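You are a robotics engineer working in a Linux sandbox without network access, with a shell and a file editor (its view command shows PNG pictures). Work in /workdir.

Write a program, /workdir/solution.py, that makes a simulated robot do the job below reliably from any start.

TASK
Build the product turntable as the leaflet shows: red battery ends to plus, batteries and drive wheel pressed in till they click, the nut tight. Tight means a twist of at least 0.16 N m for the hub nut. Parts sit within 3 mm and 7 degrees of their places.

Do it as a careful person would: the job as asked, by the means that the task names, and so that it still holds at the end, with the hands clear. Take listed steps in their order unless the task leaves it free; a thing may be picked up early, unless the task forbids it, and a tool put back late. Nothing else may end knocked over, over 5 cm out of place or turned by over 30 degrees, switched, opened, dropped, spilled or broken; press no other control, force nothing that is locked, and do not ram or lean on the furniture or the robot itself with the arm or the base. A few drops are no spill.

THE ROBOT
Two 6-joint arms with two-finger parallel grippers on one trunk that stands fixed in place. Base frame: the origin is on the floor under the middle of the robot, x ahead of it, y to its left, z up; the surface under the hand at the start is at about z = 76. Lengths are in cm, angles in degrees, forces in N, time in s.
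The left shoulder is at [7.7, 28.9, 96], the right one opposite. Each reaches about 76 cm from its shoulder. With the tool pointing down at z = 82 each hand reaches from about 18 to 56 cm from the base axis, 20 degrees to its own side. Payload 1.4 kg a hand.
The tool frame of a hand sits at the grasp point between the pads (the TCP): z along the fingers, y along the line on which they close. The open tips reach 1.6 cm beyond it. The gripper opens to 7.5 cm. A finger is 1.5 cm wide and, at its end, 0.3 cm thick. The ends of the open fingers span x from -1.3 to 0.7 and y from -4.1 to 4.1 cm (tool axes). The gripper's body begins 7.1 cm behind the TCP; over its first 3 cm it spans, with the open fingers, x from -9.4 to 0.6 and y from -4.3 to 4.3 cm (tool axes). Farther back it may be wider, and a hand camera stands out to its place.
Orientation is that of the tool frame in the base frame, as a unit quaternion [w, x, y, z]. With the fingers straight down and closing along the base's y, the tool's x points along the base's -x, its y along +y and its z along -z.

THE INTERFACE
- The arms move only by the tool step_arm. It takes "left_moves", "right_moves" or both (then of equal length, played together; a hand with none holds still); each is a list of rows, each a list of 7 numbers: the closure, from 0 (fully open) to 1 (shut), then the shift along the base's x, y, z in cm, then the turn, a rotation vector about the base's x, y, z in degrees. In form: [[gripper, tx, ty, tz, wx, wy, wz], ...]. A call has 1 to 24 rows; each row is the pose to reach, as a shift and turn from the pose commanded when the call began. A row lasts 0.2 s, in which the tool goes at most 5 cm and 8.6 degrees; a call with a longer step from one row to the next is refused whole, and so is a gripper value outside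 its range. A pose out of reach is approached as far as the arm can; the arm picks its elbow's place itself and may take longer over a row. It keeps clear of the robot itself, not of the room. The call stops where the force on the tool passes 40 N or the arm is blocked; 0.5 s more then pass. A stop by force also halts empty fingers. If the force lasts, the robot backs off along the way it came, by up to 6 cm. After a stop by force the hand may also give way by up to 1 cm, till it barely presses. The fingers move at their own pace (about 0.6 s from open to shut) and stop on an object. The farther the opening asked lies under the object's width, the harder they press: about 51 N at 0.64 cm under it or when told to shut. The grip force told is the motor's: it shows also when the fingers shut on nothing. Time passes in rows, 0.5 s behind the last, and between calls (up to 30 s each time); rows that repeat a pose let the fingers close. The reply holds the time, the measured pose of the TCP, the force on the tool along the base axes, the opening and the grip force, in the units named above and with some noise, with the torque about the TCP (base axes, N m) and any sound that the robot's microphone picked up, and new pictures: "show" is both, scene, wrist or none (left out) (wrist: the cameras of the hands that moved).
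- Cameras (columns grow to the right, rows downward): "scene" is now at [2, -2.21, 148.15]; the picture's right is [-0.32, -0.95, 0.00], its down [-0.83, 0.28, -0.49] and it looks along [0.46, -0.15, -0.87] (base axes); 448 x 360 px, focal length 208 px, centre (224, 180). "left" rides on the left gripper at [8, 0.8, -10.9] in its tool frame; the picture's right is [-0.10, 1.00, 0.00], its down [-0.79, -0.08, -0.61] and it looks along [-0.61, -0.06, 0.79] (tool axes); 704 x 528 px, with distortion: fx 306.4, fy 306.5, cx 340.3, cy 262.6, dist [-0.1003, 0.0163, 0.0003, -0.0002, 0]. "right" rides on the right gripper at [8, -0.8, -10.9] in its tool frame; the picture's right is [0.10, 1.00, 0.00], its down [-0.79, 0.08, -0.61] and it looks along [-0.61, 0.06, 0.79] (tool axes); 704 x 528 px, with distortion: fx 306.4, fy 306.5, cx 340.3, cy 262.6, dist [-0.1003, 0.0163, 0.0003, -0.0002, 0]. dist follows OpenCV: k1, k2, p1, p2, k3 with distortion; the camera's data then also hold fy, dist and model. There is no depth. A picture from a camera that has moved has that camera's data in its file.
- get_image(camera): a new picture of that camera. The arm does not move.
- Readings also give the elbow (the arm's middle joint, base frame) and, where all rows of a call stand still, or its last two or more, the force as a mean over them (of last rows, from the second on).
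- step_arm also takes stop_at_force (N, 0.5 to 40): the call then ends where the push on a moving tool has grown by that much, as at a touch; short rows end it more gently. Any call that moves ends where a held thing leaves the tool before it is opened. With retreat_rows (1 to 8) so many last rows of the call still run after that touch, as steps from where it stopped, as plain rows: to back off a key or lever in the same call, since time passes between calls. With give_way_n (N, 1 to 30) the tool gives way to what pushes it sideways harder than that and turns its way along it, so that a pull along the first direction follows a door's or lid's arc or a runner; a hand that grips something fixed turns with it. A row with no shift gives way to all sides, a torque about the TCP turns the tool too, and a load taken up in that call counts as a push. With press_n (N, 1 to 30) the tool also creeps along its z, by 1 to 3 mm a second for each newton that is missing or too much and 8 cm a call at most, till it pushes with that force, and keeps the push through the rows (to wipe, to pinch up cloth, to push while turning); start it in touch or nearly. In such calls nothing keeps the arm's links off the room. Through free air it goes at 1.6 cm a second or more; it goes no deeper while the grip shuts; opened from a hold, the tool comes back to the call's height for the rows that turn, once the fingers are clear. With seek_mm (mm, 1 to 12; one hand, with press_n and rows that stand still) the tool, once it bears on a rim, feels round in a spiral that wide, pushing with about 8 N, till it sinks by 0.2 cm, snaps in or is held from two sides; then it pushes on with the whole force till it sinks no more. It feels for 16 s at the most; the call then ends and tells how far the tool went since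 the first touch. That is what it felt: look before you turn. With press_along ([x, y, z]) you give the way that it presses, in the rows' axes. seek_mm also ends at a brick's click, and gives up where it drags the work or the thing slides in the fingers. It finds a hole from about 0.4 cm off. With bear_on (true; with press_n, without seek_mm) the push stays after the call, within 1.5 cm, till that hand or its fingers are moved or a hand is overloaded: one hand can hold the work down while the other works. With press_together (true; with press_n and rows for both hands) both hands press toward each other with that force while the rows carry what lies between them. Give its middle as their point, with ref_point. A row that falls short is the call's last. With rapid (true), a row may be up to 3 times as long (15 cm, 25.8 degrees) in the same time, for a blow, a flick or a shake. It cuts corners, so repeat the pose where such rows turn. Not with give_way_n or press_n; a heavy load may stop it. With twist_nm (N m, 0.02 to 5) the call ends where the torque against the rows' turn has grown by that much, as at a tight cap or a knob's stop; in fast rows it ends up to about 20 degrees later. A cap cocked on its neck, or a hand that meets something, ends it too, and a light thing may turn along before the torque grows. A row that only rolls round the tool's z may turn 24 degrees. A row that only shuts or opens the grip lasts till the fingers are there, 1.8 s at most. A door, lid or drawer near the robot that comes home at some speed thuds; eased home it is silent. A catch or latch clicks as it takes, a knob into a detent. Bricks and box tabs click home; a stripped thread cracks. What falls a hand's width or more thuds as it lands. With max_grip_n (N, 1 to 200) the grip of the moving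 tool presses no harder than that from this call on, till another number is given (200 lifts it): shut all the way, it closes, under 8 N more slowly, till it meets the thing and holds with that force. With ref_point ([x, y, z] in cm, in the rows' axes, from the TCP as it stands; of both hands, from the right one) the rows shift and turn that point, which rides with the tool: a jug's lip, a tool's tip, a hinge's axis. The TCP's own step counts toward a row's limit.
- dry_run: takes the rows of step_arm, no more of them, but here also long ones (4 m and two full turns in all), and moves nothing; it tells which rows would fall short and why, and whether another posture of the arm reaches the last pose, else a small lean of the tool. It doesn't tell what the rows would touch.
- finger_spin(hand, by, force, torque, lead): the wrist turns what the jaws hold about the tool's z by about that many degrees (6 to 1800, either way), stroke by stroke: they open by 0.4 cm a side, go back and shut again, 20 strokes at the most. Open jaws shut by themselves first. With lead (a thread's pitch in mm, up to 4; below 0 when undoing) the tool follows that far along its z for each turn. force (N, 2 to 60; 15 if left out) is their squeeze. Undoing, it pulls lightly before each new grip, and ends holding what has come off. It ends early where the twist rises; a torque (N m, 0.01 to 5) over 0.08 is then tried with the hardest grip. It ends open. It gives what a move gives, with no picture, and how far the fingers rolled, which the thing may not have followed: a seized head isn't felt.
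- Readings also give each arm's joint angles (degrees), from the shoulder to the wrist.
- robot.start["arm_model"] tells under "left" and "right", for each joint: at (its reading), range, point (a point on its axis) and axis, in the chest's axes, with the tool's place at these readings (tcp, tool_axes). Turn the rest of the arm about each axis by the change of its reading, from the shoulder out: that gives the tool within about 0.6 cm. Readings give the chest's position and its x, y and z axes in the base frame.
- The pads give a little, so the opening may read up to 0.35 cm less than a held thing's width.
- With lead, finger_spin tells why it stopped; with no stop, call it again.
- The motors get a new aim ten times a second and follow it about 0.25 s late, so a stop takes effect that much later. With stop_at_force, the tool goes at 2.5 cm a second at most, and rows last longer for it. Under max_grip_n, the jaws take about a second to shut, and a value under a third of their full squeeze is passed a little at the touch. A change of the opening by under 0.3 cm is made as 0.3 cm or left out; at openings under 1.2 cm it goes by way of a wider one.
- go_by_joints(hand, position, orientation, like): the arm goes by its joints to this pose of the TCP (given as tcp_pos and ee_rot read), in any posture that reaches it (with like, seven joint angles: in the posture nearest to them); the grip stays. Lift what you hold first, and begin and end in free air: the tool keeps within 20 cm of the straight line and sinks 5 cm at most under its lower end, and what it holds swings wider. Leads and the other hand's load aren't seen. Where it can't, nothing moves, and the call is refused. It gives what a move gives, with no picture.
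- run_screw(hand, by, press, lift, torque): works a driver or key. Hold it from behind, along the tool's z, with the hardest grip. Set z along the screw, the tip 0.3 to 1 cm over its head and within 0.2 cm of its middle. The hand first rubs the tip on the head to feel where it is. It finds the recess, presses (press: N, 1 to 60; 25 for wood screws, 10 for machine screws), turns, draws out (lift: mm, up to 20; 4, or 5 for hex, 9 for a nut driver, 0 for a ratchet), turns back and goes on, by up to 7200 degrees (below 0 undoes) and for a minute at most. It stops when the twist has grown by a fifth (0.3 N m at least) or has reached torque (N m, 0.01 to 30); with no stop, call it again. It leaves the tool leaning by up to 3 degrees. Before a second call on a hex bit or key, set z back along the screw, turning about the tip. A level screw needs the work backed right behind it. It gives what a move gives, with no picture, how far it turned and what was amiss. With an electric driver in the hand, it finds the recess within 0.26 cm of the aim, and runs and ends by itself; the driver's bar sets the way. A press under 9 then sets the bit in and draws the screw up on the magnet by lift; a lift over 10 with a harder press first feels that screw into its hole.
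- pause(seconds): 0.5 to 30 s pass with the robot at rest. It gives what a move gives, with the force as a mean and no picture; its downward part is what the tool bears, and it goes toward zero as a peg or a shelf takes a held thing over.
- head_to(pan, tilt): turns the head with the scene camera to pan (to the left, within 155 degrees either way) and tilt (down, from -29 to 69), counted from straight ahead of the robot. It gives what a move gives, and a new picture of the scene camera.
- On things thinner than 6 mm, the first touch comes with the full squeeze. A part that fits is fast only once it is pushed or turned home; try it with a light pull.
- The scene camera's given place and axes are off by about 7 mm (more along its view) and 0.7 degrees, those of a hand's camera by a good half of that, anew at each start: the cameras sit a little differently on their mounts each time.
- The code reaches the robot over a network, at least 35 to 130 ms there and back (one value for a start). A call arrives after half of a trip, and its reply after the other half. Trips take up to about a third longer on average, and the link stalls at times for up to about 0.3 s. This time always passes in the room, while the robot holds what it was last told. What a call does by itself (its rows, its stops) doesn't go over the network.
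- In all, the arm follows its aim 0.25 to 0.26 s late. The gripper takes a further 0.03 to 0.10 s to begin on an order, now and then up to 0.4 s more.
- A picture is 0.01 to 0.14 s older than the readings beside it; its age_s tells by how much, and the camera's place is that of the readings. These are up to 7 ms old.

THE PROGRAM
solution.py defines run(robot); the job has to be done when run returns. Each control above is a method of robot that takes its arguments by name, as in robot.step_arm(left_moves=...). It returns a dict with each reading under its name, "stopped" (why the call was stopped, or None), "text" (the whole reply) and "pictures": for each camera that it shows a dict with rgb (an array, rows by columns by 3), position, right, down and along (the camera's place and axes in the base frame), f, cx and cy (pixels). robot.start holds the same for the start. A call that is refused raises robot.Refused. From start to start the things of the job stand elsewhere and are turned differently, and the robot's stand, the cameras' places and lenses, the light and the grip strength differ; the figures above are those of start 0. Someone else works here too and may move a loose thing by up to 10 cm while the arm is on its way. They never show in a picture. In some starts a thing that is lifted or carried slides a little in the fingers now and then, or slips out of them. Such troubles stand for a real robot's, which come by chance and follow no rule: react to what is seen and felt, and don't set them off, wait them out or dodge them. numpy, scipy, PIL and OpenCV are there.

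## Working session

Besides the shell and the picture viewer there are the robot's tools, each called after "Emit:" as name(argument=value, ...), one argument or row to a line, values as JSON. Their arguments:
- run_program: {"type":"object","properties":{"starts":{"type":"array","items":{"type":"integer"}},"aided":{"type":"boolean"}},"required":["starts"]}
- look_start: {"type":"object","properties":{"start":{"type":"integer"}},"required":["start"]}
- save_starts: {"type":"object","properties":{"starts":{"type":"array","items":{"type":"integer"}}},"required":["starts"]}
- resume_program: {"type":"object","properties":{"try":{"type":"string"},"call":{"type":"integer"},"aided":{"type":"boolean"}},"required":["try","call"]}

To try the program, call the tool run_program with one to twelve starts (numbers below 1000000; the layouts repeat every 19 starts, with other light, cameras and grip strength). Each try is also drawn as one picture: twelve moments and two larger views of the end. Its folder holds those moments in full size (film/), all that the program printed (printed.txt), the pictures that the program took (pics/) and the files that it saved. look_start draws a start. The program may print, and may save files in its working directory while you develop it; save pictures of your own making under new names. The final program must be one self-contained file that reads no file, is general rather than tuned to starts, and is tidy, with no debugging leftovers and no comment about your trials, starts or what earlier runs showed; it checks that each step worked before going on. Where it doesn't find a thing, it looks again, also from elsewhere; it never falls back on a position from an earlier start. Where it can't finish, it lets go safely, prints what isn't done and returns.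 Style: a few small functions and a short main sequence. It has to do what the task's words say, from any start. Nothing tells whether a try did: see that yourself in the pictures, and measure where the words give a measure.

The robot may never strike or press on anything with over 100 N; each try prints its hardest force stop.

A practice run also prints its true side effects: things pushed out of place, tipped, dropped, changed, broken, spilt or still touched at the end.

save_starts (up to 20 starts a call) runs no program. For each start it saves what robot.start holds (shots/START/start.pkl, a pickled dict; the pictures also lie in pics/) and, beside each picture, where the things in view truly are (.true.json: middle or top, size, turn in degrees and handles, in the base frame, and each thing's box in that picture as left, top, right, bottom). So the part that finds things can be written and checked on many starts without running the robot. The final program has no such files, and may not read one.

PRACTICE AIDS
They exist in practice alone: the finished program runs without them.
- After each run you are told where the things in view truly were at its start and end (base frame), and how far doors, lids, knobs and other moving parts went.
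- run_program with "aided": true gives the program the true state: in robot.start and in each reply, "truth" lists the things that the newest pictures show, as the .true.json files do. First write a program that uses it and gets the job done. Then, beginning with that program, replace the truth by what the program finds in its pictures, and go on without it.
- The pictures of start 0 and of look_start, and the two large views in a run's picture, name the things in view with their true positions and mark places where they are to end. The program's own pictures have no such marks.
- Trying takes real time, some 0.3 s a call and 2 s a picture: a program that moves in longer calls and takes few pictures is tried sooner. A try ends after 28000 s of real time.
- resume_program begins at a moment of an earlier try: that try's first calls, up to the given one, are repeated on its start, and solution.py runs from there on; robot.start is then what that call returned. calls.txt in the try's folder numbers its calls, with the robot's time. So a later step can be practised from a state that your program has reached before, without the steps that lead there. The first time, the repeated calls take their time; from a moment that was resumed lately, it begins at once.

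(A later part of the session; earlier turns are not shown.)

```bash
cd /workdir && ls && wc -l src/*.py dev.py
```

```text
an1.py
an2.py
an3.py
an4.py
b1.py
ba0.py
c1.py
dev.py
ds.py
ds30.py
dv.py
e30.py
ev.py
ex.py
fitbase.py
fitfinger.py
h1.py
h2.py
h3.py
h4.py
h5.py
hov.py
k1.py
lg.sh
lib0.py
lib1.py
m30.py
m49.py
mk.sh
mkhov.py
mkj.py
mont.py
old
pics
pj.py
pj2.py
pj3.py
pj4.py
pk.py
pv.py
rect.py
rp.py
runs
shots
solution.py
src
start0
sub.py
t1.py
t10.py
t11.py
t12.py
t13.py
t14.py
t15.py
t16.py
t17.py
t18.py
t19.py
t2.py
t20.py
t21.py
t22.py
t23.py
t24.py
t25.py
t26.py
t27.py
t28.py
t29.py
t3.py
t30.py
t31.py
t32.py
t33.py
t34.py
t35.py
t36.py
t4.py
t40.py
t41.py
t5.py
t6.py
t7.py
t8.py
t9.py
truth.py
v
   91 src/a_geom.py
  193 src/b_view.py
   54 src/c_chain.py
   54 src/c_gripper.py
  134 src/d_models.py
   67 src/d_sorts.py
  156 src/e_find.py
  216 src/f_arm.py
   63 src/g_calibrate.py
  178 src/h_bench.py
   67 src/i_plan.py
  203 src/j_handle.py
   81 src/k_nut.py
   73 src/z_main.py
   74 dev.py
 1704 total
```

```bash
cd /workdir && cat src/a_geom.py src/b_view.py src/c_chain.py src/c_gripper.py
```

```text
from collections import namedtuple
from contextlib import suppress
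from copy import copy

import cv2
import numpy as np
from numpy.linalg import inv, norm
from scipy.optimize import least_squares
from scipy.spatial import cKDTree
from scipy.spatial.transform import Rotation

X, Y, Z = np.eye(3)
TABLE = 76.0  # the height of the table
LEVEL = 76.8  # about the height on which the parts lie
RANDOM = np.random.default_rng(0)


# ---------------------------------------------------------------- geometry

def unit(v):
    v = np.asarray(v, float)
    return v / (norm(v, axis=-1, keepdims=True) + 1e-12)


def dot(a, b):
    return (a * b).sum(-1)


def rot(degrees):
    return cv2.Rodrigues(np.radians(np.asarray(degrees, float)))[0]


def rotvec(R):
    return np.degrees(Rotation.from_matrix(R[:3, :3]).as_rotvec())


def pose(p=(0, 0, 0), R=np.eye(3)):
    T = np.eye(4)
    T[:3, :3], T[:3, 3] = R, p
    return T


def apply(T, points):
    return np.asarray(points, float) @ T[:3, :3].T + T[:3, 3]


def moved(T, shift):
    T = T.copy()
    T[..., :3, 3] += shift
    return T


def turned(degrees):
    return pose(R=rot(degrees))


def nudged(T, step):
    """T shifted by step[:3] and turned by step[3:] in its own axes."""
    return T @ pose(step[:3], rot(step[3:]))


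def gap(A, B):
    """The step that nudges A onto B."""
    D = inv(A) @ B
    return np.r_[D[:3, 3], rotvec(D)]


def angle(a, b):
    return np.degrees(np.arccos(np.clip(dot(unit(a), unit(b)), -1, 1)))


def swing(a, b):
    """The smallest rotation that takes direction a to direction b."""
    axis = np.cross(a, b)
    if norm(axis) < 1e-9:
        axis = np.cross(a, [0.6, 0.64, 0.48])
    return rot(unit(axis) * angle(a, b))


def along(p, axis):
    """A pose at p whose z is the given axis."""
    return pose(p, swing(Z, unit(axis)))


def heading(degrees):
    return rot(Z * degrees)[:, 0]


def ring(radius, z, step):
    turn = np.linspace(0, 2 * np.pi, max(10, min(160, int(2 * np.pi * radius / step))), endpoint=False)
    return np.c_[radius * np.cos(turn), radius * np.sin(turn), z + 0 * turn]


# ---------------------------------------------------------------- pictures and edge fitting

# A colour is the RGB direction in which a face stands out from what lies around it.
LIGHT, DARK, ANY = np.full(3, 0.33), np.full(3, -0.33), np.zeros(3)
WHITE, RED, YELLOW, GOLD, TEAL = np.array([[-0.1, 0.3, 0.6], [0.7, -0.6, -0.1], [0.3, 0.4, -0.7], [0.5, 0.15, -0.7], [-0.7, 0.2, 0.5]])


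class View:
    """One picture with its lens and the camera's pose T."""

    def __init__(self, picture, gains=1.0):
        self.rgb = picture["rgb"]
        self.smooth = cv2.GaussianBlur((self.rgb * gains).astype(np.float32), (0, 0), 0.6)
        axes = np.array([picture["right"], picture["down"], picture["along"]]).T
        self.T = pose(picture["position"], Rotation.from_matrix(axes).as_matrix())
        self.f = np.array([picture["f"], picture.get("fy", picture["f"])])
        self.centre = np.array([picture["cx"], picture["cy"]])
        self.k = picture.get("dist", (0.0, 0.0))
        self.hidden = np.zeros(self.rgb.shape[:2], np.uint8)

    def _bulge(self, xy):
        r2 = np.minimum((xy ** 2).sum(-1, keepdims=True), 4.0)
        return 1 + self.k[0] * r2 + self.k[1] * r2 ** 2

    def pixels(self, in_camera):
        xy = in_camera[..., :2] / np.maximum(in_camera[..., 2:], 0.2)
        return xy * self._bulge(xy) * self.f + self.centre

    def project(self, points):
        return self.pixels(apply(inv(self.T), points))

    def rays(self, uv):
        xy = bent = (np.asarray(uv, float) - self.centre) / self.f
        for _ in range(8):
            xy = bent / self._bulge(xy)
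        return unit(np.concatenate([xy, np.ones_like(xy[..., :1])], -1)) @ self.T[:3, :3].T

    def at_height(self, uv, z):
        ray, eye = self.rays(uv), self.T[:3, 3]
        return eye + ray * (z - eye[2]) / np.minimum(ray[..., 2:], -1e-3)

    def shows(self, uv, border=4):
        height, width = self.hidden.shape
        u, v = np.clip(np.rint(np.moveaxis(uv, -1, 0)), -1, 9999).astype(int)
        inside = (u >= border) & (u < width - border) & (v >= border) & (v < height - border)
        return inside & (self.hidden[v.clip(0, height - 1), u.clip(0, width - 1)] == 0)

    def sample(self, uv, image=None):
        image = self.smooth if image is None else image
        flat = np.asarray(uv, np.float32).reshape(-1, 2)
        grid = np.resize(flat, (len(flat) // 512 + 1, 512, 2))
        values = cv2.remap(image, grid, None, cv2.INTER_LINEAR, borderMode=cv2.BORDER_REPLICATE)
        return values.reshape(-1, *image.shape[2:])[:len(flat)].reshape(*np.shape(uv)[:-1], *image.shape[2:])

    def hide(self, points, margin=3):
        hull = cv2.convexHull(np.rint(self.project(points).clip(-3000, 3000)).astype(np.int32))
        cv2.fillConvexPoly(self.hidden, hull, 1)
        cv2.polylines(self.hidden, [hull], True, 1, 2 * margin + 1)


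def edge(points, tangent, inward, contrast):
    """Edge samples as rows of: point, tangent, way into the face, the face's colour against its outside."""
    return np.hstack(np.broadcast_arrays(np.atleast_2d(points), tangent, inward, contrast)).astype(float)


def line_edge(a, b, inward, contrast, step=0.2):
    a, b = np.asarray(a, float), np.asarray(b, float)
    count = max(1, round(norm(b - a) / step) - 1)
    return edge(np.linspace(a, b, count + 2)[1:-1], unit(b - a), inward, contrast)


def circle_edge(centre, radius, contrast, step=0.25):
    turn = np.linspace(0, 2 * np.pi, max(12, int(2 * np.pi * radius / step)), endpoint=False)
    out = np.c_[np.cos(turn), np.sin(turn), 0 * turn]
    return edge(centre + radius * out, np.cross(Z, out), -out, contrast)


def rectangle_edge(x0, x1, y0, y1, z, contrast):
    return np.vstack([line_edge([x0, y0, z], [x1, y0, z], Y, contrast), line_edge([x0, y1, z], [x1, y1, z], -Y, contrast),
                      line_edge([x0, y0, z], [x0, y1, z], X, contrast), line_edge([x1, y0, z], [x1, y1, z], -X, contrast)])


def placed(T, edges):
    R = T[:3, :3].T
    return np.hstack([apply(T, edges[:, :3]), edges[:, 3:6] @ R, edges[:, 6:9] @ R, edges[:, 9:]])


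def box(x0, x1, y0, y1, z0, z1, T=np.eye(4)):
    """A solid as (pose of its middle, half sizes, whether it is round about its z)."""
    low, high = np.array([x0, y0, z0]), np.array([x1, y1, z1])
    return T @ pose((low + high) / 2), abs(high - low) / 2, False


def drum(radius, z0, z1, T=np.eye(4)):
    return T @ pose(Z * (z0 + z1) / 2), np.array([radius, radius, (z1 - z0) / 2]), True


def solids_at(T, solids):
    return [(T @ S, half, is_round) for S, half, is_round in solids]


def occluded(points, eye, solids):
    """Which points the solids hide from the eye."""
    result = np.zeros(len(points), bool)
    for T, half, is_round in solids:
        start = (points - T[:3, 3]) @ T[:3, :3]
        way = unit((eye - points) @ T[:3, :3]) + 1e-9
        ends = np.sort([(-half - start) / way, (half - start) / way], axis=0)
        near, far = ends[0].max(1), ends[1].min(1)
        if is_round:
            a, b = (way[:, :2] ** 2).sum(1), (way * start)[:, :2].sum(1)
            root = np.sqrt(np.maximum(b * b - a * ((start[:, :2] ** 2).sum(1) - half[0] ** 2), 0))
            near, far = np.maximum(near, (-b - root) / a), np.minimum(far, (-b + root) / a)
        result |= far > np.maximum(near, 0) + 0.1
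    return result


def in_picture(view, T, edges):
    """Pixels of the edge samples, their inward normals, and which of them can be seen."""
    edges = placed(inv(view.T) @ T, edges)
    uv = view.pixels(edges[:, :3])
    tangent = unit(view.pixels(edges[:, :3] + 0.01 * edges[:, 3:6]) - uv)
    normal = tangent[:, ::-1] * [1, -1]
    normal *= np.sign(((view.pixels(edges[:, :3] + 0.01 * edges[:, 6:9]) - uv) * normal).sum(1))[:, None]
    return uv, normal, view.shows(uv) & (edges[:, 2] > 2)


def edge_response(view, uv, normal, contrast, offsets):
    """How strongly each sample's edge shows at each offset along its normal."""
    spots = uv[:, None] + np.r_[offsets[0] - 1, offsets[0] - 0.5, offsets, offsets[-1] + 0.5, offsets[-1] + 1][:, None] * normal[:, None]
    side = (normal[:, ::-1] * [1, -1])[:, None]
    profile = sum(view.sample(spots + k * side) for k in (-1.2, 0, 1.2)) / 3
    rise = profile[:, 4:] - profile[:, :-4]
    return np.where(contrast.any(1)[:, None], (rise * contrast[:, None]).sum(2), norm(rise, axis=2) / 1.73)


def match_edges(view, T, edges, reach):
    """For the samples that show: their points, the pixels found, the normals and a weight."""
    uv, normal, seen = in_picture(view, T, edges)
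    uv, normal, edges = uv[seen], normal[seen], edges[seen]
    offsets = np.arange(-reach, reach + 0.25, 0.5)
    response = edge_response(view, uv, normal, edges[:, 9:], offsets)
    before, here, after = response[:, :-2], response[:, 1:-1], response[:, 2:]
    peaks = np.where((here >= before) & (here > after) & (here > 3), here, 0)
    pick = np.arange(len(uv)), (np.sqrt(peaks) * np.exp(-0.5 * (offsets[1:-1] / reach) ** 2)).argmax(1)
    curve = np.minimum(before[pick] - 2 * here[pick] + after[pick], -1e-6)
    shift = offsets[1:-1][pick[1]] + np.clip(0.25 * (before[pick] - after[pick]) / curve, -0.5, 0.5)
    return edges[:, :3], uv + shift[:, None] * normal, normal, peaks[pick] / (peaks[pick] + 10)


def fit_pose(views, model, T, slack, reaches=(6, 4, 3, 2, 2), prior=None):
    """Fit a model's edges to the pictures. slack: how far each part of the pose may leave the prior.
    Returns the pose and the share of the visible edge samples that lie on a clear edge of the picture."""
    prior, slack = T if prior is None else prior, np.asarray(slack, float)
    for reach in reaches:
        found = [(v, *match_edges(v, T, model(apply(inv(T), v.T[:3, 3])), reach)) for v in views]
        weight = np.concatenate([f[4] for f in found])
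        if len(weight) < 8:
            return T, 0.0

        def misfit(T):
            return np.concatenate([((v.project(apply(T, p)) - uv) * n).sum(1) for v, p, uv, n, _ in found])

        for _ in range(3):
            error = misfit(T)
            J = np.array([misfit(nudged(T, s)) - error for s in np.eye(6) * 0.01]).T / 0.01
            w = weight / (1 + (error / (0.25 * reach)) ** 2)
            step = np.linalg.solve(J.T * w @ J + np.diag(slack ** -2), gap(T, prior) / slack ** 2 - J.T @ (w * error))
            T = nudged(T, step)
    return T, float(np.mean(np.exp(-(misfit(T) / 1.1) ** 4) * np.minimum(weight / 0.55, 1) ** 2))


def best_shift(view, T, edges, reach):
    """The shift of the whole outline in the picture that lays it best on the picture's edges, and its score."""
    uv, normal, seen = in_picture(view, T, edges)
    keep = np.flatnonzero(seen)[::max(1, seen.sum() // 250)]
    if len(keep) < 8:
        return np.zeros(2), 0.0
    steps = np.arange(-reach, reach + 1, 2.0)
    shifts = np.stack(np.meshgrid(steps, steps), -1).reshape(-1, 1, 2)
    rise = view.sample(uv[keep] + shifts + 1.5 * normal[keep]) - view.sample(uv[keep] + shifts - 1.5 * normal[keep])
    contrast = edges[keep, 9:]
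    response = np.where(contrast.any(1), (rise * contrast).sum(2), norm(rise, axis=2) / 1.73)
    score = (np.tanh(response / 25) * view.shows(uv[keep] + shifts)).mean(1)
    return shifts[score.argmax(), 0], score.max()


def slid(view, T, shift):
    """T turned about the camera so that it appears shifted by so many pixels."""
    eye, uv = view.T[:3, 3], view.project(T[:3, 3])
    return pose(eye, swing(view.rays(uv), view.rays(uv + shift))) @ pose(-eye) @ T


# ---------------------------------------------------------------- the arms

JOINTS = [0, 1, 3, 4, 5, 6]


class Chain:
    """Forward and inverse kinematics of one arm: a turn, three parallel pitches, a wrist yaw and a roll."""

    def __init__(self, start, side):
        model, chest = start["arm_model"][side], np.array(start["chest position"])
        self.rest, self.limits = np.array(model["at"])[JOINTS], np.array(model["range"])[JOINTS]
        self.points, self.axes = np.array(model["point"])[JOINTS] + chest, unit(np.array(model["axis"])[JOINTS])
        self.tool = pose(model["tcp"] + chest, Rotation.from_matrix(np.array(model["tool_axes"]).T).as_matrix())
        self.foot = self.points[0]
        wrist = self.points[5] + self.axes[5] * ((self.points[4] - self.points[5]) @ self.axes[5])
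        self.wrist_in_tool = apply(inv(self.tool), wrist)
        self.axes_in_tool = self.axes @ self.tool[:3, :3]
        out = np.cross(self.axes[1], Z)
        self.bearing = np.arctan2(out[1], out[0])
        self.links = np.diff([0] + [p[2] + 1j * ((p - self.foot) @ out) for p in (*self.points[1:4], wrist)])
        self.yaw_axis = self.axes[4, 2] + 1j * (self.axes[4] @ out)
        self.limits[2, 0] = max(self.limits[2, 0], self.rest[2] - np.degrees(np.angle(self.links[2] / self.links[1])) + 14)
        self.hand = np.sign(self.axes[4] @ np.cross(self.axes[1], self.axes[5]))

    def forward(self, q):
        T = np.eye(4)
        for point, axis, turn in zip(self.points, self.axes, q - self.rest):
            R = rot(axis * turn)
            T = T @ pose(point - R @ point, R)
        return T @ self.tool

    def inverse(self, T):
        """Joint angles for one tool pose or a stack of them; the elbow is stretched where a pose is out of reach."""
        R = T[..., :3, :3]
        wrist = R @ self.wrist_in_tool + T[..., :3, 3] - self.foot * [1, 1, 0]
        out, roll_axis, carried = unit(wrist * [1, 1, 0]), R @ self.axes_in_tool[5], R @ self.axes_in_tool[4]
        across = np.cross(Z, out)
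        yaw_axis = self.hand * unit(np.cross(across, roll_axis))
        pitch = np.angle((yaw_axis[..., 2] + 1j * dot(yaw_axis, out)) / self.yaw_axis)
        shoulder, upper, fore, hand = self.links
        span = wrist[..., 2] + 1j * dot(wrist, out) - hand * np.exp(1j * pitch) - shoulder
        cosine = (abs(span) ** 2 - abs(upper) ** 2 - abs(fore) ** 2) / (2 * abs(upper * fore))
        elbow = np.arccos(np.clip(cosine, -1, 1)) - np.angle(fore / upper)
        lift = np.angle(span / (upper + fore * np.exp(1j * elbow)))
        turn = np.angle((out[..., 0] + 1j * out[..., 1]) * np.exp(-1j * self.bearing)) * self.axes[0, 2]
        yaw = -self.hand * (np.arcsin(dot(roll_axis, across)) - np.arcsin(self.axes[5] @ self.axes[1]))
        roll = np.arctan2(dot(np.cross(yaw_axis, carried), roll_axis), dot(yaw_axis, carried))
        return (self.rest + np.degrees(np.stack([turn, lift, elbow, pitch - lift - elbow, yaw, roll], -1)) + 180) % 360 - 180

    def room(self, q):
        """How many degrees these joint angles stay off the limits."""
        return np.minimum(q - self.limits[:, 0], self.limits[:, 1] - q).min(-1)


# ---------------------------------------------------------------- the gripper

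DOWN = np.diag([-1.0, 1.0, -1.0])
TIP, TIP_HALF, OPEN = 1.85, 0.76, 7.5
# A finger's outline as its camera sees it, in tool axes, with y counted from the finger's inner face.
FINGER_OUTSIDE = np.array([[0.68, 0.045, 1.6], [0.68, 0.26, 1.6], [0.72, 0.36, 0.9], [0.71, 0.52, 0], [0.7, 0.61, -0.5], [0.73, 0.73, -1.2],
                           [0.73, 1.16, -2.2], [0.73, 1.58, -3.2]])
FINGER_INSIDE = np.array([[-0.81, 0.045, 1.6], [-1.44, 0.045, 1], [-2.27, 0.065, 0], [-3.34, 0.145, -1.2], [-4.43, 0.215, -2.4]])
FINGER_ROOT = np.array([[-0.81, 0.2, 1.6], [0.73, 2.4, -5.4], [0.73, 0, -5.4], [-9, 0, -5.4], [-9, 2, -5.4]])
HAND_BLOCKS = np.array([[[-9.5, -4.8, -22], [1.5, 4.8, -5.6]], [[0, -2.2, -14], [10.2, 2.2, -10.7]]])


def closure_for(width):
    return float(np.clip(1 - width / OPEN, 0, 1))


def finger_points(points, width, side):
    return (points + Y * width / 2) * [1, side, 1]


def block_corners(block):
    return np.array(np.meshgrid(*block.T)).reshape(3, -1).T


def finger_edges(width):
    found = []
    for side in (1, -1):
        outside, inside = (finger_points(p, width, side) for p in (FINGER_OUTSIDE, FINGER_INSIDE))
        found.append(line_edge(*outside[:2], -Z, DARK, 0.05))
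        found += [line_edge(a, b, -side * Y, DARK) for a, b in zip(outside[1:], outside[2:])]
        found += [line_edge(a, b, side * Y, DARK) for a, b in zip(inside, inside[1:])]
    return np.vstack(found)


def finger_solids(width):
    return [box(*span, side * (width / 2 - 0.03), side * (width / 2 + 0.5), -3, tip) for side in (1, -1) for *span, tip in ((-0.85, 0.75, 1.65), (-2.4, -0.85, 0.8))]


def gripper_corners(width):
    finger = np.vstack([[[x, y, TIP] for x in (TIP_HALF, -TIP_HALF) for y in (0, 0.25)], FINGER_OUTSIDE[-1:], FINGER_ROOT[1:]])
    return np.vstack([finger_points(finger, width, side) for side in (1, -1)] + [block_corners(b) for b in HAND_BLOCKS])


def gripper_distance(points, width, opening):
    """About how far points in tool axes lie outside the hand while it closes from the opening to the width."""
    x, y, up = points[..., 0], abs(points[..., 1]), TIP - points[..., 2]
    outer = opening / 2 + np.interp(up, [0, 2.8, 7], [0.2, 0.66, 2.4])
    outside = np.stack([np.maximum(width / 2 - y, y - outer), np.maximum(x - TIP_HALF, -0.74 * (x + TIP_HALF + 0.92 * up)), np.maximum(-up, up - 9)])
    distance = norm(np.maximum(outside, 0), axis=0) + np.minimum(outside.max(0), 0)
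    for low, high in HAND_BLOCKS:
        distance = np.minimum(distance, np.maximum(low - points, points - high).max(-1) - 0.5)
    return distance
```

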